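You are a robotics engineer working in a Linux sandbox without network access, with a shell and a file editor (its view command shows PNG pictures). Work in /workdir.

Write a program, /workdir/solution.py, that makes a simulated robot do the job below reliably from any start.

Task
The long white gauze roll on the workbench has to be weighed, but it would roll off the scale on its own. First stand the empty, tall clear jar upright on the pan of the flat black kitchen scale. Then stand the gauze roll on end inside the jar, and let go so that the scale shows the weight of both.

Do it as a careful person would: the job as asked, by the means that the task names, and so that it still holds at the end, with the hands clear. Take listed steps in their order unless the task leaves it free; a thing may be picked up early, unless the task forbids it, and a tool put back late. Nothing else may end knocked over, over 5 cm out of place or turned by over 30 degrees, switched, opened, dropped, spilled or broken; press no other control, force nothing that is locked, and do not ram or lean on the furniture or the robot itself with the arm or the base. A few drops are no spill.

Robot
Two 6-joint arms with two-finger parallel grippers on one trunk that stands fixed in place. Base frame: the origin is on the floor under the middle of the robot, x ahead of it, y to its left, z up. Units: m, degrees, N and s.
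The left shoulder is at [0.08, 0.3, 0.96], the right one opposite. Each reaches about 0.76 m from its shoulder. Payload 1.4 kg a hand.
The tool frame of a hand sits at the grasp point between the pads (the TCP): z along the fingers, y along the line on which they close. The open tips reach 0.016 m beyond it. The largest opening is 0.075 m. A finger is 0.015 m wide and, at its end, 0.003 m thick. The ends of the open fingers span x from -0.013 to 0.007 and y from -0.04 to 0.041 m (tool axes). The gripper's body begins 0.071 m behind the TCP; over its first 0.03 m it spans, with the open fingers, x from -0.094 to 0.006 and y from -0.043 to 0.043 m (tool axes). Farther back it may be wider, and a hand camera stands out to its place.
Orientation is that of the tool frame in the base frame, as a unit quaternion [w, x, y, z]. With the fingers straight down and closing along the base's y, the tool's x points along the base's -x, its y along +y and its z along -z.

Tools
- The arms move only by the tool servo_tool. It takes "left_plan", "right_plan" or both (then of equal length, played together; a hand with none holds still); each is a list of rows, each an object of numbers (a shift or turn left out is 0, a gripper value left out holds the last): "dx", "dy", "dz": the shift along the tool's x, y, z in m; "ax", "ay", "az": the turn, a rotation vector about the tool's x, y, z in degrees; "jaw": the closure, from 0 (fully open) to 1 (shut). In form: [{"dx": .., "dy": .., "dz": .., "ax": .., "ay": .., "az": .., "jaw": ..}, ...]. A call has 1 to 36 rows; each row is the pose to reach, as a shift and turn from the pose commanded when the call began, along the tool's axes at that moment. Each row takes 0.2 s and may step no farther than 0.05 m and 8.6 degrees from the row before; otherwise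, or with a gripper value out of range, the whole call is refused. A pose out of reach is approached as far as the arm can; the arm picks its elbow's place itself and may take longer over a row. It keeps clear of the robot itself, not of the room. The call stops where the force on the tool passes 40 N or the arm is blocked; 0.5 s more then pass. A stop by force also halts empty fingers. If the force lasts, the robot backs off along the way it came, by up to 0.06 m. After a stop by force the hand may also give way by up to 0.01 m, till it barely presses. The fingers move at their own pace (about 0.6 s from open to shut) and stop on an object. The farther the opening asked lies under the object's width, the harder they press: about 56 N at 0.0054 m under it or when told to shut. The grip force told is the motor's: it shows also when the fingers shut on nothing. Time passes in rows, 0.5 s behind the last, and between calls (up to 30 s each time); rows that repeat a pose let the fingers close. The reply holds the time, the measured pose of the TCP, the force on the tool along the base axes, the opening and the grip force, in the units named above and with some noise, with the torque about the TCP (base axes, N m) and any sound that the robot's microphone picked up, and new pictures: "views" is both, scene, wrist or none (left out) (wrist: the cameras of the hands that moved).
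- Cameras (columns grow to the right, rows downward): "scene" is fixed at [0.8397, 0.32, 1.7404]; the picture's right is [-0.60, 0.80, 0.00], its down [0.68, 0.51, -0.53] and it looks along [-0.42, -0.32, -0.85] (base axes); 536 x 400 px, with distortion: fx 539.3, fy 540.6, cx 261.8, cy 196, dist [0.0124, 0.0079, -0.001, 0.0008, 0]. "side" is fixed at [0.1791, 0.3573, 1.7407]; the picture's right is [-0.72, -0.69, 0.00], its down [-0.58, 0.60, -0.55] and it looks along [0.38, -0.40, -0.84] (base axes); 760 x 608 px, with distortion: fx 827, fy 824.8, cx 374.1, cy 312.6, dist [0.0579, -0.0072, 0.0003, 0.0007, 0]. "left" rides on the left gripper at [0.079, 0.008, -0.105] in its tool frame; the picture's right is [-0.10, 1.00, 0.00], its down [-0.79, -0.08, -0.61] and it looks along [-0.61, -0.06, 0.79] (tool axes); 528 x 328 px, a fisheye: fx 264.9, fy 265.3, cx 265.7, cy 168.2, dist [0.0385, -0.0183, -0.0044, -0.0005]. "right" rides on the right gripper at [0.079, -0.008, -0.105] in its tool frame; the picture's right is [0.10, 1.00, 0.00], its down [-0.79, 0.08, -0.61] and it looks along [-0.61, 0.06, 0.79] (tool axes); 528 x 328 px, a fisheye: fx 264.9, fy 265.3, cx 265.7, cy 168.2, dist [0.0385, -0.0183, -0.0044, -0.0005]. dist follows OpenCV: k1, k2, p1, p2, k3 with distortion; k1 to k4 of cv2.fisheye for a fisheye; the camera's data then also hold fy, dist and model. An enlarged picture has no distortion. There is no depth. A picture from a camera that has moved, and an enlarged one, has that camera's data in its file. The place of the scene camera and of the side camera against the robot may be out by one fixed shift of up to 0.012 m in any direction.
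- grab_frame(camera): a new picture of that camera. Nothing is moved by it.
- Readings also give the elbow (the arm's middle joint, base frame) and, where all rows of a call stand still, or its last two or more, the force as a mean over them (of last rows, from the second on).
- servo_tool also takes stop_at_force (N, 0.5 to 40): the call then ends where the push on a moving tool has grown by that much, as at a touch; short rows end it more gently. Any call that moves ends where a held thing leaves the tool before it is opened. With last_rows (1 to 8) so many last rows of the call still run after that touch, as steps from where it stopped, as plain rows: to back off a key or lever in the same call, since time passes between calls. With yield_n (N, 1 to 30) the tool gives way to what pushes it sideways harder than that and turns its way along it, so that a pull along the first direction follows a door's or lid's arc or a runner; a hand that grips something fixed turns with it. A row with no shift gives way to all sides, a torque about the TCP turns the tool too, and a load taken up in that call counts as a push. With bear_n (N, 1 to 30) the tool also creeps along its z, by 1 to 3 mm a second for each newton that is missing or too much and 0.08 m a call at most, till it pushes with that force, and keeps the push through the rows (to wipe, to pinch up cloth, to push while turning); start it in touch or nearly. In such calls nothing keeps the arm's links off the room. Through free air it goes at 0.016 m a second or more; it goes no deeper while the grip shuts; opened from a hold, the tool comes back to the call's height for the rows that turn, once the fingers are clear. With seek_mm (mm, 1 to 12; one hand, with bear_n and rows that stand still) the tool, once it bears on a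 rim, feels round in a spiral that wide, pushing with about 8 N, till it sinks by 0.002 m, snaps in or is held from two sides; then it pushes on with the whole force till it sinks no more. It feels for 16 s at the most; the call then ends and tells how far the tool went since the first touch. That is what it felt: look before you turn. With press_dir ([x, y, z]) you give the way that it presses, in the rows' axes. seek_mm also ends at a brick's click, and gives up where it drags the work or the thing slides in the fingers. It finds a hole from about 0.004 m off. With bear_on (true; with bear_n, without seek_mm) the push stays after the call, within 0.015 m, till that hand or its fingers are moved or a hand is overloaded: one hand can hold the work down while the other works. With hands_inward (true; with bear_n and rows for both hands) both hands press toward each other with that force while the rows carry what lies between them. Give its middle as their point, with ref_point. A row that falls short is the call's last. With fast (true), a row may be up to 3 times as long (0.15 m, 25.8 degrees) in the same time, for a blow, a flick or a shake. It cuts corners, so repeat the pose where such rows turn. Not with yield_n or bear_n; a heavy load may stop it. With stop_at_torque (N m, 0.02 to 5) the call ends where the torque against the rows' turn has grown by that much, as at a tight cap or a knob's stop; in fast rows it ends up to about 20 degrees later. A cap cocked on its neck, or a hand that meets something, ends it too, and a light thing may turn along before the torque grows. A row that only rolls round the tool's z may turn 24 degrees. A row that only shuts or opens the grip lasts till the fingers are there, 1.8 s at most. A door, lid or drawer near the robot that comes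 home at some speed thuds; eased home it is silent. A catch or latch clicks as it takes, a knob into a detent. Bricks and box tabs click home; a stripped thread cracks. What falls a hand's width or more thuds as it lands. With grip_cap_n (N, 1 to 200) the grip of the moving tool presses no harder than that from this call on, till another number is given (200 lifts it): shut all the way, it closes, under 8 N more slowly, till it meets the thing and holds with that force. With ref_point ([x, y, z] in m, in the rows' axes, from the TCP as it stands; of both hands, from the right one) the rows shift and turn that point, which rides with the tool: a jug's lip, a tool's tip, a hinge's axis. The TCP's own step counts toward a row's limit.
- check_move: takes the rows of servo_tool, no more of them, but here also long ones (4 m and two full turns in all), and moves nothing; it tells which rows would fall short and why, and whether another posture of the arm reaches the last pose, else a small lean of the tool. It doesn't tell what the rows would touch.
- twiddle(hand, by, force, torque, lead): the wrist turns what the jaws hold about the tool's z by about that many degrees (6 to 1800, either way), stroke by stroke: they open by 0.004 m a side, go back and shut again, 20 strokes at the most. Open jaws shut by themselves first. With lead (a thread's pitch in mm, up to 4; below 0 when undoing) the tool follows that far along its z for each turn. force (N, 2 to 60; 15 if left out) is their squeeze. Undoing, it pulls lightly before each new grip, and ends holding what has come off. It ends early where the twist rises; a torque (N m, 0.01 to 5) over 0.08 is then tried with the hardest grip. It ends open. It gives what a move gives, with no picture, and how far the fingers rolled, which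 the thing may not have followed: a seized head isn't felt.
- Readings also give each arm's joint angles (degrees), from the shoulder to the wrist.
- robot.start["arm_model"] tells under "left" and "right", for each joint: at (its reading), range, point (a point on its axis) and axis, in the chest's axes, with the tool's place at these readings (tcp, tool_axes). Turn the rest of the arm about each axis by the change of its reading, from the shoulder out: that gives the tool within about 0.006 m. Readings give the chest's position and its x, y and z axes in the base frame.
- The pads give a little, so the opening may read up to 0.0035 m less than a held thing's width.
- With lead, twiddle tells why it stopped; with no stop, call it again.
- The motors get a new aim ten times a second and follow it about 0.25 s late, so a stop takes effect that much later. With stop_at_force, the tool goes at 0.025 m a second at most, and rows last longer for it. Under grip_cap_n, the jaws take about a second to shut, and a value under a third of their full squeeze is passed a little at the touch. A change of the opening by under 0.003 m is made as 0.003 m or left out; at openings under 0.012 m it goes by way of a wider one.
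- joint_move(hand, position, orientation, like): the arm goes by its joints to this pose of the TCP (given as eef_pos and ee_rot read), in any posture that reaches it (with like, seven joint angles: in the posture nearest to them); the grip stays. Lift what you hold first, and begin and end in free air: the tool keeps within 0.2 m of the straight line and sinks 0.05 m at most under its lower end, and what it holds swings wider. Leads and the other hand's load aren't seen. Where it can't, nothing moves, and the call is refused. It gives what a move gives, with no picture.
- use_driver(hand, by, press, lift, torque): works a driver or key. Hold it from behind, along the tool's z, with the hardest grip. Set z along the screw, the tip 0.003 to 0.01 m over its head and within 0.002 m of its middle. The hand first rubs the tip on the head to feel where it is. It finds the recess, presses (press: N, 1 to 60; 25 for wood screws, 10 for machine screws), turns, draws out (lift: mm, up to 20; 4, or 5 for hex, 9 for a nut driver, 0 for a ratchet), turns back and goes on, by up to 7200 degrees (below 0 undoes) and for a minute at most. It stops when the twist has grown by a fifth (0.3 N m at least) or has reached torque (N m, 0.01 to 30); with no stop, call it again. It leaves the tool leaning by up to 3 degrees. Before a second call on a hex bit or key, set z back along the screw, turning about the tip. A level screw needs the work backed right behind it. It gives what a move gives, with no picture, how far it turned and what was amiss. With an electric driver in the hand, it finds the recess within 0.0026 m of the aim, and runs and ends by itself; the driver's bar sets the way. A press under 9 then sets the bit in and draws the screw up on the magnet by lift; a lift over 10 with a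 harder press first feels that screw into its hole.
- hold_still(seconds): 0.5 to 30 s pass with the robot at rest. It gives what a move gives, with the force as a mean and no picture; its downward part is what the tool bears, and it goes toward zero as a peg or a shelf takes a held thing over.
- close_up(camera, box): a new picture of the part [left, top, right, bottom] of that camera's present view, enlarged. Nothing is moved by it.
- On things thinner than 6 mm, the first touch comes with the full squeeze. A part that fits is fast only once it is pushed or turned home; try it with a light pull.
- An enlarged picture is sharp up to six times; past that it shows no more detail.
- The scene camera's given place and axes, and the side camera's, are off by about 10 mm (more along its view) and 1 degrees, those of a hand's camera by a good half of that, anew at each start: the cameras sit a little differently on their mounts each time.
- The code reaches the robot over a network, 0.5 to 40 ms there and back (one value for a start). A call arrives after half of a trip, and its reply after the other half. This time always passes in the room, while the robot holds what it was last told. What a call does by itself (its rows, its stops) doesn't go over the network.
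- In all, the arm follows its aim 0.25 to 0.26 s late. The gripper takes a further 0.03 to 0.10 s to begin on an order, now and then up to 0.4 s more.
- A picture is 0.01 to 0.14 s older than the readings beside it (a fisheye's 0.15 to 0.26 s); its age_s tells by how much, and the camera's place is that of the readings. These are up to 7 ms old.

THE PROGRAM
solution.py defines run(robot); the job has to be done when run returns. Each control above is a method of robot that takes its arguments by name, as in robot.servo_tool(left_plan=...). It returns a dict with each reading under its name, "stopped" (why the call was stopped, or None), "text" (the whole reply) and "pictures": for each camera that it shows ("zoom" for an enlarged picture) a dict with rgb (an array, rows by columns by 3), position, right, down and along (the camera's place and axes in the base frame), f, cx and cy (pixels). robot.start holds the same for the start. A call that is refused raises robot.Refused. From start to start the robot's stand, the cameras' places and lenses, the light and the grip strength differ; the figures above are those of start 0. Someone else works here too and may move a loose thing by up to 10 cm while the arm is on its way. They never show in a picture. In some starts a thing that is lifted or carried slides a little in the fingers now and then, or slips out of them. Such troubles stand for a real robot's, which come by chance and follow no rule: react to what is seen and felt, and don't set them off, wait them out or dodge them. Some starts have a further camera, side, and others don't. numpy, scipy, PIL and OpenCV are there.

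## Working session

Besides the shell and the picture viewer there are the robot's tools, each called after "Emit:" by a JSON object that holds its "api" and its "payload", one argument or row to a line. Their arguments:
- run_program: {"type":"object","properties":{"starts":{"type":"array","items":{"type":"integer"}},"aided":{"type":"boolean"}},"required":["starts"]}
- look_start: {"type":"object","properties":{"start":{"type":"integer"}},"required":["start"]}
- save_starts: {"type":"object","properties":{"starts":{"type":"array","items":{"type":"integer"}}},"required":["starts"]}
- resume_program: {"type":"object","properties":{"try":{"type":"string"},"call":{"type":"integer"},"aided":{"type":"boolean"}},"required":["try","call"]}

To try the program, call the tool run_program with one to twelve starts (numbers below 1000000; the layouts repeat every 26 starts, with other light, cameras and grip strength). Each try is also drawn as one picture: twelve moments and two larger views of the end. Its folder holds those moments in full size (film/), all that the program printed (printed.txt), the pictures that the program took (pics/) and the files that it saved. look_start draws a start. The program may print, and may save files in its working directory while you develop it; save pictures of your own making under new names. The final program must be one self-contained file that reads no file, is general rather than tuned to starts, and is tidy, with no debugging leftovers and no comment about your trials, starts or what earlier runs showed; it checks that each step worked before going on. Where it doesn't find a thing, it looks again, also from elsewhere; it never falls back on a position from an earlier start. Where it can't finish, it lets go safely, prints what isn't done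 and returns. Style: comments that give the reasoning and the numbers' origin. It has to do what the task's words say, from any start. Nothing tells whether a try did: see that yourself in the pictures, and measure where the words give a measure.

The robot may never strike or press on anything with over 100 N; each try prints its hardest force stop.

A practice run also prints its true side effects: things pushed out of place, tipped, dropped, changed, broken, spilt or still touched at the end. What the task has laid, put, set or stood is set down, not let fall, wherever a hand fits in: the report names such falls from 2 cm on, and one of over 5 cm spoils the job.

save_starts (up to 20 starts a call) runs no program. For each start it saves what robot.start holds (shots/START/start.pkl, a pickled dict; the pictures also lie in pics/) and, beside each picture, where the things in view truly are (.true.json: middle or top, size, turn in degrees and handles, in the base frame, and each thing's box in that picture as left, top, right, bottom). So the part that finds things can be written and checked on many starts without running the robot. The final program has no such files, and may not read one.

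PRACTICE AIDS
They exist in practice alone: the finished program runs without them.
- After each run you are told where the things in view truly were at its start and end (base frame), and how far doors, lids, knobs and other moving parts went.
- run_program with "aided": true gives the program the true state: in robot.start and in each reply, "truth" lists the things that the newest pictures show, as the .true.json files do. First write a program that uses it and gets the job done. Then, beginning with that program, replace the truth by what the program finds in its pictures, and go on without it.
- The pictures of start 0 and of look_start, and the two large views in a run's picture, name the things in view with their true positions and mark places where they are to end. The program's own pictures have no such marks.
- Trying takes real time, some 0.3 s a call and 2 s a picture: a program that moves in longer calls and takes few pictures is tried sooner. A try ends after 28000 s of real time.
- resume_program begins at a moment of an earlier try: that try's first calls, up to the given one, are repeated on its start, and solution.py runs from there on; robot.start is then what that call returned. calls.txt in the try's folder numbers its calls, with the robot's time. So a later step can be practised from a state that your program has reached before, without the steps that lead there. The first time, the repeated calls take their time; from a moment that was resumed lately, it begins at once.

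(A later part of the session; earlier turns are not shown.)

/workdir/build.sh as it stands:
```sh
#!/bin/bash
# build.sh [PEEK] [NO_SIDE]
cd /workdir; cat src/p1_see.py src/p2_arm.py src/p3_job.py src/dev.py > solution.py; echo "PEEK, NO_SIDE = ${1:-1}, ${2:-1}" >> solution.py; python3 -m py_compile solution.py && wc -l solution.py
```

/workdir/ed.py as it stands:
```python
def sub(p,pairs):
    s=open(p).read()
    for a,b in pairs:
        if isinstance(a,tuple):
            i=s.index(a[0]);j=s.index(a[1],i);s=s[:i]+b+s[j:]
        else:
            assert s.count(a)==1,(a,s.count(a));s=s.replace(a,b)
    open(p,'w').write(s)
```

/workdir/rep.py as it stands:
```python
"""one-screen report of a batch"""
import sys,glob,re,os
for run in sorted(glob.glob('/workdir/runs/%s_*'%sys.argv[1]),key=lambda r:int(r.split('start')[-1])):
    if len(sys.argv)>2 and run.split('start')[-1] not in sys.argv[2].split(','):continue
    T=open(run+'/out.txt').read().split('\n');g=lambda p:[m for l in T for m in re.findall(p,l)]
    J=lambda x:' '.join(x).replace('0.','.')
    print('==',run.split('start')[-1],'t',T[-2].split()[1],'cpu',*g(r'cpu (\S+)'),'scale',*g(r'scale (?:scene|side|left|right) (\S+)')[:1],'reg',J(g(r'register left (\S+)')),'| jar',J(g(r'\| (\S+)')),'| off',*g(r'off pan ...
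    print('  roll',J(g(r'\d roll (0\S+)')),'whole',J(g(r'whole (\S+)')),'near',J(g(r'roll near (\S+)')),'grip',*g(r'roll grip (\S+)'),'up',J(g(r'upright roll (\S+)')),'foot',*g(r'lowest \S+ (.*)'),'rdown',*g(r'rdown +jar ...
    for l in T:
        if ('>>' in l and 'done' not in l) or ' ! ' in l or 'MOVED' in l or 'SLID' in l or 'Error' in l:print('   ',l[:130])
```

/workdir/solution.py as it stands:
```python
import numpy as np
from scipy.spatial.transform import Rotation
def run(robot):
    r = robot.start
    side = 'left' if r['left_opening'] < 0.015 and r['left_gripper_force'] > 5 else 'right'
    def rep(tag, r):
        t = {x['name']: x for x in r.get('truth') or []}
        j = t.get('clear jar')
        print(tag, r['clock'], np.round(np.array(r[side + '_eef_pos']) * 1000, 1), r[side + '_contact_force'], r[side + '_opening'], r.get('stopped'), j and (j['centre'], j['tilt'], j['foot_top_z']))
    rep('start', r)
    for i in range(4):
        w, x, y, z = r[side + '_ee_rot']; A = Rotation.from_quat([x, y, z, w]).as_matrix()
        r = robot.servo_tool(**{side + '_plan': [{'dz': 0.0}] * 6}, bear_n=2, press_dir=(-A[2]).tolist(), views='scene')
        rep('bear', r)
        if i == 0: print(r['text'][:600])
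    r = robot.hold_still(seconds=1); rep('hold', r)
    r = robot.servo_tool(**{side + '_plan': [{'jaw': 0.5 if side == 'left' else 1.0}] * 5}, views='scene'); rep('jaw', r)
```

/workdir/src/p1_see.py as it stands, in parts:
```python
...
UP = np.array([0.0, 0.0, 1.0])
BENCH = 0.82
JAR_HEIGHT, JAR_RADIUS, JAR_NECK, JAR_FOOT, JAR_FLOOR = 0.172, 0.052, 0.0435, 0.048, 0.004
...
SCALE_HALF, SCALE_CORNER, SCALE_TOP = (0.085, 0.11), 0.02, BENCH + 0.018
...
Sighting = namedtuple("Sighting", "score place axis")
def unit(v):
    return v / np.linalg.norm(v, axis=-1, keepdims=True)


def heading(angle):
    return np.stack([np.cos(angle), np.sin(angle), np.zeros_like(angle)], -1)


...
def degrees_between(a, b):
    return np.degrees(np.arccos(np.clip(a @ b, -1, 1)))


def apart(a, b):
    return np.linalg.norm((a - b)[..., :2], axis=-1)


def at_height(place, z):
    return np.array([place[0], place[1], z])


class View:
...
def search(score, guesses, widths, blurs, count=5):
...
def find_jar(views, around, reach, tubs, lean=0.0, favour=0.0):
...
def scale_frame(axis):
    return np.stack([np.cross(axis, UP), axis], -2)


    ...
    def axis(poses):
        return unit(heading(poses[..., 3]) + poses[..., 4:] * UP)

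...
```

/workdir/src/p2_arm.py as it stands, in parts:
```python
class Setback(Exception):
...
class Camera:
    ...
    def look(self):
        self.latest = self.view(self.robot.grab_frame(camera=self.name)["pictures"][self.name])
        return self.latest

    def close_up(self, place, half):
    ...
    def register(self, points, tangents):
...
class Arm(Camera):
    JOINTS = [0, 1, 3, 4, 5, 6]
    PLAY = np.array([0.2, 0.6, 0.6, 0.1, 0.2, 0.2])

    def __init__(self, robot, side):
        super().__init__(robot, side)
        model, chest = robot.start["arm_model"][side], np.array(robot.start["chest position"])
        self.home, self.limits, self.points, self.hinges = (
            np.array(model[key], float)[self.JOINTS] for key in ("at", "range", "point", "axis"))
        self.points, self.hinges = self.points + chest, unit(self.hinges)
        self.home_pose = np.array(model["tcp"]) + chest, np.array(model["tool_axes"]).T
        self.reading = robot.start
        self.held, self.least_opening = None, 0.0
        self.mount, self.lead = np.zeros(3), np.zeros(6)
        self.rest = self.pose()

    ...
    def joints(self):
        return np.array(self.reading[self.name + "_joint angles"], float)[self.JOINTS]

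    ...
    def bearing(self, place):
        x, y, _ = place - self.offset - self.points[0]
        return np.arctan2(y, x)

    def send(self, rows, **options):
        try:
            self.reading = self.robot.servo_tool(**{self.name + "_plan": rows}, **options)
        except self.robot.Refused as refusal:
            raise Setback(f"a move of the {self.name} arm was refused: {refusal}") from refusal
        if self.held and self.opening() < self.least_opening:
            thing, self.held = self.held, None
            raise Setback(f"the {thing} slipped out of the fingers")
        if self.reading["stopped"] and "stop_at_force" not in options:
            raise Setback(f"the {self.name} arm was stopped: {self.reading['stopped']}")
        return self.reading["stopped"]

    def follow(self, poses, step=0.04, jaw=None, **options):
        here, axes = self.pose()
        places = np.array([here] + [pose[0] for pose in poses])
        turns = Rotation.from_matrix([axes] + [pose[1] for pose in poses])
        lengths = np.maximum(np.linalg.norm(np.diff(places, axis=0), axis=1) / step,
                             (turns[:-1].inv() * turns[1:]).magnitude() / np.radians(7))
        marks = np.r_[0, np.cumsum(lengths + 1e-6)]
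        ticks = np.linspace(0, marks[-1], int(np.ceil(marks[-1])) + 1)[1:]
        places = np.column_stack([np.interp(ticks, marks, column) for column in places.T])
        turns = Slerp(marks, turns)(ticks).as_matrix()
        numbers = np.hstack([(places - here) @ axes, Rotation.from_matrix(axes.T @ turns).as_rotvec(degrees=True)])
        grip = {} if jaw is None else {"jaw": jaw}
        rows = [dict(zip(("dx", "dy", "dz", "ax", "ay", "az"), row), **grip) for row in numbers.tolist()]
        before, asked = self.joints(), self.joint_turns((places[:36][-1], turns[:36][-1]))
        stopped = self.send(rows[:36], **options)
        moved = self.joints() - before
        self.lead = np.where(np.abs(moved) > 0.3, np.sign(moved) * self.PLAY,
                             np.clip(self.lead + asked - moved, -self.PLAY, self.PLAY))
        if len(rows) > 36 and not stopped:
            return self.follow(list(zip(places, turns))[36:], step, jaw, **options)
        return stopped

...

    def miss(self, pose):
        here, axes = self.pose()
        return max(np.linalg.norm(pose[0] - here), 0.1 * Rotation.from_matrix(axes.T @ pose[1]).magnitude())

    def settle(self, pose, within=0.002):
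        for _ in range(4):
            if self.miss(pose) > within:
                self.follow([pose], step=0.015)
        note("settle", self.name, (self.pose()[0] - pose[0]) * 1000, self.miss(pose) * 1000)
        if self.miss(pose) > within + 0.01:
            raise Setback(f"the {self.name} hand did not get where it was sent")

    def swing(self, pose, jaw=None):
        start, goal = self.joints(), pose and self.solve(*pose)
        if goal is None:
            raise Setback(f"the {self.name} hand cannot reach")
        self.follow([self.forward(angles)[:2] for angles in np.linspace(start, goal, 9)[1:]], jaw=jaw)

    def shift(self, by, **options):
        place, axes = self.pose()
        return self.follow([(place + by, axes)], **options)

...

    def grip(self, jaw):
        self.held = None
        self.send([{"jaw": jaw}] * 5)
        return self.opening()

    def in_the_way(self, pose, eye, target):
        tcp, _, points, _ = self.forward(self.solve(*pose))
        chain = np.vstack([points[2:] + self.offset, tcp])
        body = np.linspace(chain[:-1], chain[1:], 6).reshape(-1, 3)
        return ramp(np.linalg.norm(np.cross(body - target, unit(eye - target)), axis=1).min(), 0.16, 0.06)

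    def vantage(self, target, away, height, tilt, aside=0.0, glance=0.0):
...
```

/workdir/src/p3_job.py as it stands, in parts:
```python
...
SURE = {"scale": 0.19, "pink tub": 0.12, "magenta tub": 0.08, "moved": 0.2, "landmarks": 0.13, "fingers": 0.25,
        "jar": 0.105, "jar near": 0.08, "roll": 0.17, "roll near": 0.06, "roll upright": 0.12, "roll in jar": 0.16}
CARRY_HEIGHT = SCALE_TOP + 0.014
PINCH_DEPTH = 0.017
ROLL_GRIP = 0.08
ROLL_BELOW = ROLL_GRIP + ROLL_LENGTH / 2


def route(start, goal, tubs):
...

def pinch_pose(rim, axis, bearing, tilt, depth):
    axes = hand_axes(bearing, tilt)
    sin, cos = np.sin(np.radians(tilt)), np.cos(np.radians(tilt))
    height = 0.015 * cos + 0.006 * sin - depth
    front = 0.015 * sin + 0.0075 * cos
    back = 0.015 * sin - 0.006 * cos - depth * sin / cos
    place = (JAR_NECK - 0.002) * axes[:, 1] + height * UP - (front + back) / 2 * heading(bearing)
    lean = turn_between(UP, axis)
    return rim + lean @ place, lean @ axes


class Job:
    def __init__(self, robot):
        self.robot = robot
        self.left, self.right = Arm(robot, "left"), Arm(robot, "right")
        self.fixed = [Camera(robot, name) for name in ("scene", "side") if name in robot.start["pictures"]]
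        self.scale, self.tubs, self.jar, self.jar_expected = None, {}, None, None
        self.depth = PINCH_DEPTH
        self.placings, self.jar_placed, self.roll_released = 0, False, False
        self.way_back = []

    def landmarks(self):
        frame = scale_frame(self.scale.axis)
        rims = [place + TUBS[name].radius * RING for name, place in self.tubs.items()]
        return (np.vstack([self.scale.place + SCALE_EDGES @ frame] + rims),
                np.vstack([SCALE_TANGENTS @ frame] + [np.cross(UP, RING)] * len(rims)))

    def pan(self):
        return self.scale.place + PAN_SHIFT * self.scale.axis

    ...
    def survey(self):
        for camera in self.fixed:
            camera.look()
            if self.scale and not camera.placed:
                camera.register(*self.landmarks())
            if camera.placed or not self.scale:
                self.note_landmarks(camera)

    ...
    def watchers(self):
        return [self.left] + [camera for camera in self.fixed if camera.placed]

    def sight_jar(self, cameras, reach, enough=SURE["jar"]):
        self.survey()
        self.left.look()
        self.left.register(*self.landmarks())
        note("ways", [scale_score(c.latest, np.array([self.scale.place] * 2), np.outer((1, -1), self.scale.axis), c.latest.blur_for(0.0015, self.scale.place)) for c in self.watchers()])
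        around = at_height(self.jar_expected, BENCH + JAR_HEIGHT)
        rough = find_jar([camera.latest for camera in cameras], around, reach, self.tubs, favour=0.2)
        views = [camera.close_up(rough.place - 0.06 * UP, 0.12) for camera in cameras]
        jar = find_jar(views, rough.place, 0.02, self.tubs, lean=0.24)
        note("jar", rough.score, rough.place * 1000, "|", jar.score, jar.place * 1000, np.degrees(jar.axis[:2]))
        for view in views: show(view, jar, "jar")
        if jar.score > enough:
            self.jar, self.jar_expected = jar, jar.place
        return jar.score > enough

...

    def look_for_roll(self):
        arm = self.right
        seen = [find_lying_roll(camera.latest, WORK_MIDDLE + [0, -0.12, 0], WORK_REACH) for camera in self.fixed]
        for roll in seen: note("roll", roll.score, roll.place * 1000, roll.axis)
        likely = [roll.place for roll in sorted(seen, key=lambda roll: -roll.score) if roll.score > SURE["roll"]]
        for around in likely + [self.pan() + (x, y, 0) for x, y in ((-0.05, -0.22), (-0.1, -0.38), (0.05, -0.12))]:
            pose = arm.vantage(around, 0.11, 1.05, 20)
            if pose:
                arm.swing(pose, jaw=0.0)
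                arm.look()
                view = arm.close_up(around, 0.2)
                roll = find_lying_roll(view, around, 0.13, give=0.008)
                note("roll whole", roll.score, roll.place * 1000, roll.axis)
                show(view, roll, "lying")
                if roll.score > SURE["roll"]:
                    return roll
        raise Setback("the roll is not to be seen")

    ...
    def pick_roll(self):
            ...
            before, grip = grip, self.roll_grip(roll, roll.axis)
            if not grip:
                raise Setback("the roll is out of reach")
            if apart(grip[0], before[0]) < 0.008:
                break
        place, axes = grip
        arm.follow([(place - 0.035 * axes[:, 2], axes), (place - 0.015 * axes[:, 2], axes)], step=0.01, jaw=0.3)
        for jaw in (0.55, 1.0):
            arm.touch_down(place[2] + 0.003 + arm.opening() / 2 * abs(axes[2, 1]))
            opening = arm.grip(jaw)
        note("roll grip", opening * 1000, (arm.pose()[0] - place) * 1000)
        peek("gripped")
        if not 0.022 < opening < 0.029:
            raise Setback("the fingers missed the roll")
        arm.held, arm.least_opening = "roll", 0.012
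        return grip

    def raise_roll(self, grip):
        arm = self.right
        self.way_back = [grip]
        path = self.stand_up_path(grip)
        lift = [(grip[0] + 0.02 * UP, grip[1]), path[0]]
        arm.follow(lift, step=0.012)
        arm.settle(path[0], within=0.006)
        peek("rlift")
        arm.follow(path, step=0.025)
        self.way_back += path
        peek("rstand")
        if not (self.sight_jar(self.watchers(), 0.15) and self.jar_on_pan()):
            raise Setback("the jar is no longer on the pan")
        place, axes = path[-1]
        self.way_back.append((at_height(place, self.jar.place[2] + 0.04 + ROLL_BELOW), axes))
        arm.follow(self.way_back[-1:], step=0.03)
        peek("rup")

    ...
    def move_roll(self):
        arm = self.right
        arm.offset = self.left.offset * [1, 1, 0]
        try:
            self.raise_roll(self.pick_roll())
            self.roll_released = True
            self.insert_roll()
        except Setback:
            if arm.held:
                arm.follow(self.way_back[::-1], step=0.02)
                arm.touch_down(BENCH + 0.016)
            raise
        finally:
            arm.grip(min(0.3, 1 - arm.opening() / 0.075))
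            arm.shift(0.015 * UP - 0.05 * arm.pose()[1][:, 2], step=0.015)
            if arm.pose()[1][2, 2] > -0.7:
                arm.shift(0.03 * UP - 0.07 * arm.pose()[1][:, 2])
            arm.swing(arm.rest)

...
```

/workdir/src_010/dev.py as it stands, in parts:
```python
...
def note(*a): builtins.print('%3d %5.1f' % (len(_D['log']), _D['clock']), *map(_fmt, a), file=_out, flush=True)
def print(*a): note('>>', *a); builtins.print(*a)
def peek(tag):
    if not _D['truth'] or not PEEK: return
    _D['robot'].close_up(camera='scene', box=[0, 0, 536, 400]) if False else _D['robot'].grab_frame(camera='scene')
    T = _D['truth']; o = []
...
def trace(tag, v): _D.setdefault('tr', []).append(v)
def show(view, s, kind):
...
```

```bash
cd /workdir && cp -r src src_012 && python3 - <<'E'
from ed import sub
sub('src/p2_arm.py', [
("    PLAY = np.array([0.2, 0.6, 0.6, 0.1, 0.2, 0.2])\n", ""),
("        self.mount, self.lead = np.zeros(3), np.zeros(6)\n", "        self.mount = np.zeros(3)\n"),
("        self.points, self.hinges = self.points + chest, unit(self.hinges)\n",
 "        self.points, self.hinges = self.points + chest, unit(self.hinges)\n        self.limits[2, 0] += 15\n"),
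(("        if self.reading[\"stopped\"] and", "    def follow"),
'''        if self.reading["stopped"]:
            raise Setback(f"the {self.name} arm was stopped: {self.reading['stopped']}")

'''),
("jaw=None, **options):\n        here, axes", "jaw=None):\n        here, axes"),
(("        before, asked = self.joints()", "    def miss"),
'''        self.send(rows[:36])
        if len(rows) > 36:
            self.follow(list(zip(places, turns))[36:], step, jaw)

'''),
(("    def settle", "    def swing"),
'''    def settle(self, pose, within=0.002):
        added = np.zeros(3)
        for _ in range(4):
            if self.miss(pose) > within:
                added += pose[0] - self.pose()[0]
                self.follow([pose], step=0.015)
        note("settle", self.name, (self.pose()[0] - pose[0]) * 1000, self.miss(pose) * 1000, added * 1000)
        if self.miss(pose) > within + 0.01:
            raise Setback(f"the {self.name} hand did not get where it was sent")
        return added

'''),
(("    def shift", "    def grip"),
'''    def shift(self, by, step=0.04):
        place, axes = self.pose()
        self.follow([(place + by, axes)], step)

    def touch_down(self):
        for _ in range(4):
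            before, axes = self.pose()
            self.send([{"dz": 0.0}] * 6, bear_n=2, press_dir=(-UP @ axes).tolist())
            note("lower", before[2] * 1000, (self.pose()[0] - before) * 1000, self.reading[self.name + "_contact_force"])
            if before[2] - self.pose()[0][2] < 0.006:
                return

'''),
])
sub('src/p3_job.py', [
('"jar": 0.105, "jar near": 0.08,', '"jar": 0.105, "jar expected": 0.07,'),
("PINCH_DEPTH = 0.017", "PINCH_DEPTH = 0.016"),
("        self.depth = PINCH_DEPTH\n", ""),
("def pinch_pose(rim, axis, bearing, tilt, depth):", "def pinch_pose(rim, axis, bearing, tilt):"),
("0.006 * sin - depth\n", "0.006 * sin - PINCH_DEPTH\n"),
("- depth * sin / cos", "- PINCH_DEPTH * sin / cos"),
(("    def sight_jar", "    def look_for_roll"),
'''    def sight_jar(self, cameras, around, reach, lean=0.24):
        self.survey()
        self.left.look()
        self.left.register(*self.landmarks())
        rough = find_jar([camera.latest for camera in cameras], around, reach, self.tubs, favour=0.2)
        views = [camera.close_up(rough.place - 0.06 * UP, 0.12) for camera in cameras]
        jar = find_jar(views, rough.place, 0.02, self.tubs, lean=lean)
        note("jar", rough.score, rough.place * 1000, "|", jar.score, jar.place * 1000, np.degrees(jar.axis[:2]))
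        for view in views: show(view, jar, "jar")
        if degrees_between(jar.axis, UP) < UPRIGHT:
            jar = jar._replace(axis=UP, place=jar.place)
        expected = self.jar is not None and apart(jar.place, self.jar.place) < 0.03 and jar.axis is UP
        if jar.score < SURE["jar expected" if expected else "jar"] or (not lean and jar.axis is not UP):
            return False
        self.jar = jar
        return True

    def look_for_jar(self):
        arm, eye = self.left, self.fixed[0].latest.eye
        looks = [(self.jar.place, (0.15, 0.25))] if self.jar else []
        for target, distances in looks + [(self.pan(), (0.25,))]:
            rim = at_height(target, BENCH + JAR_HEIGHT)
            poses = filter(None, (arm.vantage(rim, away, 1.13, 25, aside, glance=0.6)
                                  for away in distances for aside in (-0.3, 0.0, -0.6, 0.3)))
            for pose in sorted(poses, key=lambda pose: arm.in_the_way(pose, eye, rim))[:2]:
                arm.swing(pose, jaw=0.9)
                if self.sight_jar(self.watchers(), rim, 0.25):
                    return
        raise Setback("the jar is not to be seen")

    def jar_on_pan(self):
        off = scale_frame(self.scale.axis) @ (self.jar.place - self.pan())
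        note("jar off pan", off * 1000, degrees_between(self.jar.axis, UP))
        self.jar_placed = self.jar.axis is UP and np.abs(off).max() < (0.035 if self.jar_placed else 0.027)
        return self.jar_placed

    def plan_pinch(self):
        arm, (_, rim, axis) = self.left, self.jar
        foot = rim - JAR_HEIGHT * axis
        on_scale = (np.abs(scale_frame(self.scale.axis) @ (foot - self.scale.place)) < SCALE_HALF).all()
        lowest = foot[2] - JAR_FOOT * np.hypot(*axis[:2])
        carried = lowest + CARRY_HEIGHT - (SCALE_TOP if on_scale and axis is UP else BENCH) + JAR_HEIGHT
        path = route(at_height(rim, carried), at_height(self.pan(), carried), self.tubs)
        best = None
        for tilt in range(48, 76, 3):
            for aside in np.radians([8, 0, 16]):
                pick = pinch_pose(rim, axis, arm.bearing(rim) + aside, tilt)
                carry = [pinch_pose(place, UP, arm.bearing(place) + aside, tilt) for place in path]
                slack = arm.slack(carry[-1], pick, carry[0], carry[6])
                if best is None or slack > best[0]:
                    best = slack, pick, carry, tilt
            if best[0] > 12:
                break
        note("plan", best[0], best[3])
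        if best[0] < -10:
            raise Setback("the jar or the pan is out of reach")
        return best[1:3]

    def pick_jar(self):
        arm = self.left
        for _ in range(2):
            expected = self.jar.place
            arm.swing(arm.vantage(expected, 0.05, expected[2] + 0.06, 40), jaw=0.0)
            if not self.sight_jar([arm], expected, 0.12, lean=0.0 if self.jar.axis is UP else 0.24):
                raise Setback("the jar is no longer where it was")
            if apart(self.jar.place, expected) < 0.025:
                break
        else:
            raise Setback("the looks at the jar do not agree")
        (planned, axes), carry = self.plan_pinch()
        over = planned + 0.03 * UP - 0.015 * axes[:, 2], axes
        arm.swing(over, jaw=0.4)
        arm.settle(over, within=0.005)
        place = planned
        for _ in range(3):
            arm.follow([(place, axes)], step=0.012)
            arm.settle((place, axes), within=0.003)
            height = arm.pose()[0][2]
            opening = arm.grip(1.0)
            note("pinch", opening * 1000)
            peek("pinched")
            if 0.003 < opening < 0.007:
                arm.held, arm.least_opening = "jar", 0.001
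                return [(spot + (height - planned[2]) * UP, turned) for spot, turned in carry]
            arm.grip(0.4)
            if opening < 0.0012 and place is not planned:
                break
            place = at_height(planned, height + np.clip(2.5 * (opening - 0.005), -0.01, 0.01))
        raise Setback("the pinch on the jar's rim is not sound")

    def carry_jar(self, carry):
        arm = self.left
        firm, slid = arm.opening(), 0.0
        self.way_back = [(arm.pose()[0] + 0.02 * UP, arm.pose()[1])]
        spare = 0.0
        for leg, (place, axes) in enumerate(carry):
            self.jar = Sighting(0.0, place - JAR_NECK * axes[:, 1], UP)
            pose = place + (slid - spare) * UP, axes
            arm.follow([pose], step=0.012)
            spare = 0.0
            if leg in (0, len(carry) - 1):
                added = arm.settle(pose, within=0.003)
                if leg == 0 and (carry[2][0] - place) @ heading(arm.bearing(place)) > 0:
                    spare = np.clip(added[2] - 0.008, 0, 0.01)
                peek("lifted" if leg == 0 else "carried")
            trace("leg", (arm.pose()[0] - place)[2] * 1000)
            self.way_back.append((place + 0.01 * UP, axes))
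            if not slid and arm.opening() < firm - 0.001:
                note("SLID", leg, arm.opening() * 1000)
                if leg < 2:
                    raise Setback("the jar slid in the fingers")
                slid = 0.01
                arm.settle((place + slid * UP, axes), within=0.003)

    def move_jar(self):
        arm = self.left
        try:
            self.carry_jar(self.pick_jar())
        except Setback:
            if arm.held:
                arm.follow(self.way_back[::-1], step=0.012)
            raise
        finally:
            if arm.held:
                arm.touch_down()
                peek("lowered")
            arm.grip(min(0.5, 1 - arm.opening() / 0.075))
            arm.shift(0.055 * UP - 0.015 * arm.pose()[1][:, 2], step=0.015)

'''),
("        self.scale, self.tubs, self.jar, self.jar_expected = None, {}, None, None\n", "        self.scale, self.tubs, self.jar = None, {}, None\n"),
("self.placings, self.jar_placed, self.roll_released = 0, False, False", "self.jar_placed = self.roll_released = False"),
("ROLL_GRIP = 0.08\n", "ROLL_GRIP = 0.08\nUPRIGHT = 6.0\n"),
("            arm.touch_down(place[2] + 0.003 + arm.opening() / 2 * abs(axes[2, 1]))\n", "            arm.touch_down()\n"),
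("self.sight_jar(self.watchers(), 0.15)", "self.sight_jar(self.watchers(), self.jar.place, 0.15)"),
("arm.touch_down(BENCH + 0.016)", "arm.touch_down()"),
])
E
grep -n "jar_expected\|placings\|self.depth" src/*.py; ./build.sh 1 1
```

```text
1155 solution.py
```

Emit:
{"api": "run_program", "payload": {
  "starts": [34,4,0,8],
  "aided": true
}}

```text
start 34: the program ran to its end; ended at 118 s after 108 calls; force stops 0; side effects: none; picture: runs/015_start34/film.png
truly, at the start (base frame, m): clear jar middle [0.597, 0.148, 0.906], turned -144.0 degrees; kitchen scale pan top [0.613, -0.03, 0.838], turned 136.0 degrees; gauze roll middle [0.543, -0.241, 0.833], turned -77.0 degrees; steel comb middle [0.488, -0.259, 0.823], turned -109.0 degrees; tape roll middle [0.395, -0.162, 0.845], turned -115.0 degrees; alcohol bottle middle [0.327, -0.166, 0.894], turned -179.0 degrees; thin flex middle [0.377, -0.083, 0.812]; dryer nozzle middle [0.451, -0.051, 0.849], turned -108.0 degrees; pink tub middle [0.524, 0.069, 0.872], turned -144.0 degrees; red spatula middle [0.526, 0.067, 0.874], turned -144.0 degrees; old receipt middle [0.689, -0.179, 0.82], its own corners [[0.625, -0.14, 0.82], [0.633, -0.229, 0.82], [0.753, -0.218, 0.82], [0.744, -0.128, 0.82]], 100% lying open; kitchen scale tare button middle [0.646, 0.083, 0.839], slid to -0.0 (shut 0.0, open 0.002); black flex middle [0.75, -0.388, 0.853]; kitchen scale middle [0.625, -0.017, 0.829], turned 136.0 degrees; pin brush middle [0.757, -0.293, 0.836], turned -69.0 degrees; black transformer middle [0.501, 0.007, 0.662], turned -134.0 degrees
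truly, at the end (base frame, m): clear jar middle [0.621, -0.032, 0.924], turned -151.0 degrees; kitchen scale pan top [0.613, -0.03, 0.838], turned 135.0 degrees; gauze roll middle [0.621, -0.032, 0.96], turned 60.0 degrees; alcohol bottle middle [0.327, -0.166, 0.894], turned -179.0 degrees; tape roll middle [0.395, -0.162, 0.845], turned -115.0 degrees; steel comb middle [0.488, -0.259, 0.823], turned -109.0 degrees; thin flex middle [0.377, -0.083, 0.812]; dryer nozzle middle [0.451, -0.051, 0.849], turned -108.0 degrees; red spatula middle [0.526, 0.067, 0.874], turned -144.0 degrees; pink tub middle [0.524, 0.069, 0.872], turned -144.0 degrees; old receipt middle [0.689, -0.179, 0.82], its own corners [[0.625, -0.14, 0.82], [0.633, -0.229, 0.82], [0.753, -0.218, 0.82], [0.744, -0.128, 0.82]], 100% lying open; kitchen scale tare button middle [0.649, 0.082, 0.839], slid to -0.0 (shut 0.0, open 0.002); kitchen scale middle [0.626, -0.018, 0.829], turned 135.0 degrees; magenta tub middle [0.757, 0.146, 0.898], turned -134.0 degrees
truly, parts that move: kitchen scale tare button slides from 0 (shut) to 2 (open) mm: -0 at the start, -0 to -0 on the way, -0 at the end
done

start 4: the program ran to its end; ended at 111 s after 105 calls; force stops 0; side effects: none; picture: runs/015_start4/film.png
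truly, at the start (base frame, m): clear jar middle [0.596, 0.112, 0.906], turned -149.0 degrees; kitchen scale pan top [0.598, -0.067, 0.838], turned 131.0 degrees; gauze roll middle [0.512, -0.273, 0.833], turned -81.0 degrees; steel comb middle [0.456, -0.286, 0.823], turned -114.0 degrees; tape roll middle [0.371, -0.183, 0.845], turned -119.0 degrees; alcohol bottle middle [0.302, -0.181, 0.894], turned 176.0 degrees; thin flex middle [0.359, -0.102, 0.812]; dryer nozzle middle [0.435, -0.076, 0.849], turned -112.0 degrees; old receipt middle [0.662, -0.222, 0.82], its own corners [[0.601, -0.178, 0.82], [0.603, -0.268, 0.82], [0.723, -0.266, 0.82], [0.721, -0.176, 0.82]], 100% lying open; pink tub middle [0.517, 0.038, 0.872], turned -149.0 degrees; red spatula middle [0.519, 0.035, 0.874], turned -149.0 degrees; kitchen scale middle [0.611, -0.055, 0.829], turned 131.0 degrees; black flex middle [0.707, -0.435, 0.853]; pin brush middle [0.722, -0.341, 0.836], turned -74.0 degrees; kitchen scale tare button middle [0.64, 0.043, 0.839], slid to -0.0 (shut 0.0, open 0.002); mauve rag middle [0.701, -0.501, 0.827], its own corners [[0.615, -0.431, 0.824], [0.64, -0.595, 0.821], [0.79, -0.543, 0.824], [0.768, -0.423, 0.823]], 81% lying open
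truly, at the end (base frame, m): clear jar middle [0.626, -0.076, 0.924], turned -158.0 degrees; kitchen scale pan top [0.598, -0.067, 0.838], turned 131.0 degrees; gauze roll middle [0.628, -0.075, 0.96], turned 167.0 degrees; alcohol bottle middle [0.302, -0.181, 0.894], turned 176.0 degrees; tape roll middle [0.371, -0.183, 0.845], turned -119.0 degrees; steel comb middle [0.456, -0.286, 0.823], turned -114.0 degrees; thin flex middle [0.359, -0.102, 0.812]; dryer nozzle middle [0.435, -0.076, 0.849], turned -112.0 degrees; red spatula middle [0.519, 0.035, 0.874], turned -149.0 degrees; pink tub middle [0.517, 0.038, 0.872], turned -149.0 degrees; old receipt middle [0.662, -0.222, 0.82], its own corners [[0.601, -0.178, 0.82], [0.603, -0.268, 0.82], [0.723, -0.266, 0.82], [0.721, -0.176, 0.82]], 100% lying open; kitchen scale middle [0.612, -0.056, 0.829], turned 131.0 degrees; black flex middle [0.705, -0.437, 0.852]; kitchen scale tare button middle [0.641, 0.042, 0.839], slid to -0.0 (shut 0.0, open 0.002); pin brush middle [0.722, -0.341, 0.836], turned -74.0 degrees; black flex middle [0.753, -0.4, 0.845]
truly, parts that move: kitchen scale tare button slides from 0 (shut) to 2 (open) mm: -0 at the start, -0 to -0 on the way, -0 at the end
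done

start 0: the program ran to its end; ended at 142 s after 134 calls; force stops 0; side effects: none; picture: runs/015_start0/film.png
truly, at the start (base frame, m): clear jar middle [0.59, 0.226, 0.906], turned -142.0 degrees; kitchen scale pan top [0.612, 0.048, 0.838], turned 138.0 degrees; gauze roll middle [0.55, -0.166, 0.833], turned -75.0 degrees; steel comb middle [0.497, -0.186, 0.823], turned -107.0 degrees; pink tub middle [0.521, 0.143, 0.872], turned -142.0 degrees; red spatula middle [0.522, 0.141, 0.874], turned -142.0 degrees; tape roll middle [0.4, -0.092, 0.845], turned -113.0 degrees; alcohol bottle middle [0.332, -0.098, 0.894], turned -177.0 degrees; dryer nozzle middle [0.452, 0.021, 0.849], turned -106.0 degrees; kitchen scale tare button middle [0.642, 0.162, 0.839], slid to -0.0 (shut 0.0, open 0.002); thin flex middle [0.38, -0.014, 0.812]; black transformer middle [0.5, 0.081, 0.662], turned -132.0 degrees; kitchen scale middle [0.625, 0.062, 0.829], turned 138.0 degrees; magenta tub middle [0.75, 0.229, 0.898], turned -132.0 degrees; old receipt middle [0.694, -0.098, 0.82], its own corners [[0.629, -0.061, 0.82], [0.641, -0.151, 0.82], [0.759, -0.135, 0.82], [0.747, -0.045, 0.82]], 100% lying open; black flex middle [0.763, -0.305, 0.853]
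truly, at the end (base frame, m): clear jar middle [0.621, 0.038, 0.924], turned -153.0 degrees; kitchen scale pan top [0.613, 0.048, 0.838], turned 137.0 degrees; gauze roll middle [0.618, 0.043, 0.96], turned 127.0 degrees; red spatula middle [0.522, 0.141, 0.874], turned -142.0 degrees; pink tub middle [0.521, 0.143, 0.872], turned -142.0 degrees; steel comb middle [0.497, -0.186, 0.823], turned -107.0 degrees; alcohol bottle middle [0.332, -0.098, 0.894], turned -177.0 degrees; tape roll middle [0.4, -0.092, 0.845], turned -113.0 degrees; dryer nozzle middle [0.452, 0.021, 0.849], turned -106.0 degrees; kitchen scale tare button middle [0.644, 0.161, 0.839], slid to -0.0 (shut 0.0, open 0.002); thin flex middle [0.38, -0.014, 0.812]; kitchen scale middle [0.625, 0.061, 0.829], turned 137.0 degrees; magenta tub middle [0.75, 0.229, 0.898], turned -132.0 degrees; black flex middle [0.762, -0.306, 0.852]; black transformer middle [0.5, 0.081, 0.662], turned -132.0 degrees; old receipt middle [0.694, -0.098, 0.82], its own corners [[0.629, -0.061, 0.82], [0.641, -0.151, 0.82], [0.759, -0.135, 0.82], [0.747, -0.045, 0.82]], 100% lying open
truly, parts that move: kitchen scale tare button slides from 0 (shut) to 2 (open) mm: -0 at the start, -0 to -0 on the way, -0 at the end
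Setback: the jar slid in the fingers
done

start 8: the program ran to its end; ended at 116 s after 107 calls; force stops 0; side effects: none; picture: runs/015_start8/film.png
truly, at the start (base frame, m): clear jar middle [0.597, 0.148, 0.906], turned -144.0 degrees; kitchen scale pan top [0.613, -0.03, 0.838], turned 136.0 degrees; gauze roll middle [0.543, -0.241, 0.833], turned -77.0 degrees; steel comb middle [0.488, -0.259, 0.823], turned -109.0 degrees; tape roll middle [0.395, -0.162, 0.845], turned -115.0 degrees; alcohol bottle middle [0.327, -0.166, 0.894], turned -179.0 degrees; thin flex middle [0.377, -0.083, 0.812]; dryer nozzle middle [0.451, -0.051, 0.849], turned -108.0 degrees; pink tub middle [0.524, 0.069, 0.872], turned -144.0 degrees; red spatula middle [0.526, 0.067, 0.874], turned -144.0 degrees; old receipt middle [0.689, -0.179, 0.82], its own corners [[0.625, -0.14, 0.82], [0.633, -0.229, 0.82], [0.753, -0.218, 0.82], [0.744, -0.128, 0.82]], 100% lying open; kitchen scale tare button middle [0.646, 0.083, 0.839], slid to -0.0 (shut 0.0, open 0.002); black flex middle [0.75, -0.388, 0.853]; kitchen scale middle [0.625, -0.017, 0.829], turned 136.0 degrees; pin brush middle [0.757, -0.293, 0.836], turned -69.0 degrees; black transformer middle [0.501, 0.007, 0.662], turned -134.0 degrees
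truly, at the end (base frame, m): clear jar middle [0.626, -0.025, 0.924], turned -149.0 degrees; kitchen scale pan top [0.613, -0.03, 0.838], turned 135.0 degrees; gauze roll middle [0.627, -0.023, 0.96], turned 58.0 degrees; alcohol bottle middle [0.327, -0.166, 0.894], turned -179.0 degrees; tape roll middle [0.395, -0.162, 0.845], turned -115.0 degrees; steel comb middle [0.488, -0.259, 0.823], turned -109.0 degrees; thin flex middle [0.377, -0.083, 0.812]; red spatula middle [0.526, 0.067, 0.874], turned -144.0 degrees; pink tub middle [0.524, 0.069, 0.872], turned -144.0 degrees; dryer nozzle middle [0.451, -0.051, 0.849], turned -108.0 degrees; kitchen scale tare button middle [0.649, 0.082, 0.839], slid to -0.0 (shut 0.0, open 0.002); old receipt middle [0.689, -0.179, 0.82], its own corners [[0.625, -0.14, 0.82], [0.633, -0.229, 0.82], [0.753, -0.218, 0.82], [0.744, -0.128, 0.82]], 100% lying open; magenta tub middle [0.757, 0.146, 0.898], turned -134.0 degrees; black flex middle [0.749, -0.39, 0.852]; kitchen scale middle [0.626, -0.017, 0.829], turned 135.0 degrees; pin brush middle [0.757, -0.293, 0.836], turned -69.0 degrees
truly, parts that move: kitchen scale tare button slides from 0 (shut) to 2 (open) mm: -0 at the start, -0 to -0 on the way, -0 at the end
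done
```

```bash
cd /workdir; python3 rep.py 015; for s in 34 4 0 8; do echo "--- $s"; grep -E "pinch|lifted|carried|lower|off pan|SLID" runs/015_start$s/out.txt | sed 's/ roll \[.*foot 8[0-9]*//' | cut -c1-150; done
```

```text
== 0 t 141.9 cpu 40 scale 0.51 reg .29 .27 .32 .28 .30 .30 .27 | jar .16 .19 .12 .18 .21 .21 .20 | off [134 -123] pinch 2.4 3.7 3.7
  roll .38 whole .29 near .13 .15 grip 25 up .31 .29 .33 foot [205 -22 15.5] rdown t 89 foot 842 
     31  29.7 SLID 0 2.0
     36  36.2 >> Setback: the jar slid in the fingers
     77  75.5   ! servo_tool None [left hand out of reach, approached as far as the arm can: row 4 (row 4: the arm can't take that pos
== 4 t 111.2 cpu 34 scale 0.36 reg .28 .28 .33 .32 .29 | jar .14 .15 .18 .18 .18 | off [-24 -15.0] pinch 5.9
  roll .35 whole .28 near .16 .14 grip 25 up .26 .29 .33 foot [201 -24 77] rdown t 89 foot 842 
== 8 t 116.3 cpu 33 scale 0.28 reg .19 .27 .28 .28 .30 | jar .19 .15 .12 .13 .12 | off [-6.3 -16.1] pinch 7.5 6.3
  roll .32 whole .26 near .15 .12 grip 25 up .33 .25 .28 foot [201 0.49 1.5] rdown t 91 foot 842 
== 34 t 118.5 cpu 34 scale 0.26 reg .26 .29 .26 .26 .26 | jar .15 .14 .14 .14 .13 | off [-3.3 -4.6] pinch 8.8 5.3
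  roll .17 whole .25 near .14 .11 grip 25 up .23 .18 .25 foot [207 -4.8 -7.8] rdown t 90 foot 842 
--- 34
 11   8.4 jar off pan [148 -118] 0.00
 23  25.6 pinch 8.8
 24  25.6   ## pinched  jar [597 149 909] t 3 foot 819 
 28  30.7 pinch 5.3
 29  30.7   ## pinched  jar [600 147 909] t 2 foot 820 
 35  35.0   ## lifted  jar [602 145 944] t 2 foot 856 
 48  46.5   ## carried  jar [610 -26 935] t 4 foot 845 [5.0 -1.7 0.30 1.4 0.80 1.4 -0.70 0.00 0.10 -0.30 -1.5 -1.4]
 49  48.2 lower 1029 [5.5 -3.7 -8.5] [7.7 -3.5 4.1]
 50  49.9 lower 1021 [1.5 -0.80 -1.6] [6.6 -4.4 4.3]
 51  49.9   ## lowered  jar [623 -34 925] t 1 foot 838 [0.10]
 58  55.6 jar off pan [-3.3 -4.6] 0.00
 68  76.0 lower 861 [-0.50 -0.20 -18.6] [1.4 0.00 1.3]
 69  77.7 lower 843 [1.0 -0.30 -4.6] [6.2 -2.2 5.3]
 71  81.2 lower 838 [0.00 -0.20 -0.10] [5.4 -1.1 4.6]
 82  89.3 jar off pan [-2.7 -4.8] 0.00
105 111.4 jar off pan [-2.9 -4.5] 0.00
--- 4
 11   8.2 jar off pan [141 -119] 0.00
 21  22.9 pinch 5.9
 22  22.9   ## pinched  jar [601 112 906] t 0 foot 820 
 28  27.0   ## lifted  jar [601 114 936] t 1 foot 849 
 42  39.1   ## carried  jar [616 -72 935] t 2 foot 847 [0.00 -0.70 1.1 2.2 -2.3 3.8 0.00 0.30 3.3 -1.2 2.9 2.0]
 43  40.8 lower 1025 [3.6 -3.1 -8.7] [7.3 -4.5 3.4]
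 44  42.5 lower 1016 [0.00 -0.30 0.20] [7.1 -4.6 3.5]
 45  42.5   ## lowered  jar [622 -76 926] t 3 foot 837 [1.2]
 52  48.0 jar off pan [-24 -15.0] 0.00
 62  67.4 lower 851 [1.9 -0.50 -13.0] [6.5 -0.90 2.1]
 63  69.1 lower 838 [-0.60 0.00 -2.1] [5.1 -0.80 5.5]
 65  72.5 lower 836 [0.00 0.00 0.00] [3.9 -0.80 4.8]
 76  80.6 jar off pan [-23 -14.9] 0.00
102 104.4 jar off pan [-23 -15.0] 0.00
--- 0
 11   7.6 jar off pan [135 -116] 0.00
 21  22.1 pinch 2.4
 22  22.1   ## pinched  jar [593 226 906] t 0 foot 820 
 25  26.4 pinch 3.7
 26  26.4   ## pinched  jar [591 225 907] t 1 foot 820 
 31  29.7   ## lifted  jar [591 231 917] t 4 foot 827 
 31  29.7 SLID 0 2.0
 33  32.5 lower 1008 [2.5 0.00 -3.4] [6.0 -1.1 1.2]
 34  32.5   ## lowered  jar [595 229 908] t 2 foot 820 [-1.9]
 41  37.9 jar off pan [134 -123] 0.00
 53  54.3 pinch 3.7
 54  54.3   ## pinched  jar [600 231 907] t 1 foot 820 
 59  57.9   ## lifted  jar [598 230 938] t 1 foot 850 
 72  69.1   ## carried  jar [619 40 935] t 2 foot 847 [-0.10 0.50 0.90 -0.80 0.40 0.80 0.20 -0.30 0.10 0.30 0.20 0.40]
 73  70.8 lower 1026 [3.1 -2.5 -11.3] [6.5 -3.5 1.7]
 74  72.5 lower 1015 [-0.20 -0.50 -1.8] [6.8 -2.5 2.9]
 75  72.5   ## lowered  jar [621 39 925] t 1 foot 838 [1.6]
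 82  77.7 jar off pan [-17.5 6.2] 0.00
 92  98.8 lower 848 [0.40 -0.40 -9.2] [2.0 -0.30 3.8]
 93 100.5 lower 839 [0.00 0.20 0.00] [5.8 -0.20 4.1]
 95 103.9 lower 838 [0.10 0.10 -0.40] [3.5 -0.30 4.7]
106 112.2 jar off pan [-16.7 8.1] 0.00
131 135.3 jar off pan [-16.2 4.5] 0.00
--- 8
 11   7.9 jar off pan [132 -114] 0.00
 20  22.6 pinch 7.5
 21  22.6   ## pinched  jar [603 149 907] t 1 foot 820 
 26  28.6 pinch 6.3
 27  28.6   ## pinched  jar [603 150 907] t 1 foot 820 
 33  32.8   ## lifted  jar [607 148 942] t 1 foot 854 
 46  44.0   ## carried  jar [617 -20 933] t 1 foot 846 [4.0 -0.20 1.1 0.50 2.6 2.2 -0.30 0.70 -1.5 0.10 -1.0 -1.8]
 47  45.9 lower 1031 [4.3 -3.9 -8.7] [11.5 -6.0 6.5]
 48  47.6 lower 1022 [-0.30 0.50 -0.40] [6.3 -2.6 5.1]
 49  47.6   ## lowered  jar [626 -25 924] t 0 foot 838 [-0.50]
 56  53.0 jar off pan [-6.3 -16.1] 0.00
 66  73.0 lower 863 [-0.50 0.00 -19.7] [8.6 -1.5 1.1]
 67  74.8 lower 844 [0.50 -0.20 -5.4] [5.6 -1.5 4.8]
 69  78.2 lower 837 [0.00 -0.10 -0.10] [3.0 -0.70 5.4]
 80  86.4 jar off pan [-6.5 -15.5] 0.00
104 109.5 jar off pan [-7.2 -15.7] 0.00
```

```bash
cd /workdir && grep " ! " runs/015_start0/out.txt | cut -c1-330; python3 - <<'E'
from ed import sub
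sub('src/p3_job.py', [
("        path = route(at_height(rim, carried), at_height(self.pan(), carried), self.tubs)\n",
 "        goal = self.pan() - 0.01 * heading(arm.bearing(self.pan()))\n        path = route(at_height(rim, carried), at_height(goal, carried), self.tubs)\n"),
])
E
cat > fin.py <<'E'
"""true end state of a batch, from the dev log"""
import sys,glob,re,numpy as np
for run in sorted(glob.glob('/workdir/runs/%s_*'%sys.argv[1]),key=lambda r:int(r.split('start')[-1])):
    T=open(run+'/out.txt').read()
    v=lambda s:np.array(s.split(),float)
    pan=v(re.search(r'scale pan \[(.*?)\]',T).group(1))
    m=re.search(r'## end +jar \[(.*?)\] t (\S+).*roll \[(.*?)\] t (\S+) foot (\S+)',T)
    if not m: print(run[-8:],'no end');continue
    j=v(m.group(1));b=(pan-[80,300,0])[:2];b/=np.linalg.norm(b);d=(j-pan)[:2]
    print(run.split('start')[-1],'out %.0f left %.0f'%(d@b,d@[-b[1],b[0]]),'tilt',m.group(2),'roll-jar',(v(m.group(3))-j),m.group(4),m.group(5))
E
python3 fin.py 015; ./build.sh 1 0
```

```text
 77  75.5   ! servo_tool None [left hand out of reach, approached as far as the arm can: row 4 (row 4: the arm can't take that pose from this posture; short by 0.007 m and 0.0 degrees)]
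0 out 12 left -5 tilt 0 roll-jar [-3.  5. 36.] 90 842
4 out 28 left 9 tilt 0 roll-jar [ 2.  1. 36.] 90 842
8 out 8 left 11 tilt 0 roll-jar [ 1.  2. 36.] 90 842
34 out 8 left 3 tilt 0 roll-jar [ 0.  0. 36.] 90 842
1156 solution.py
```

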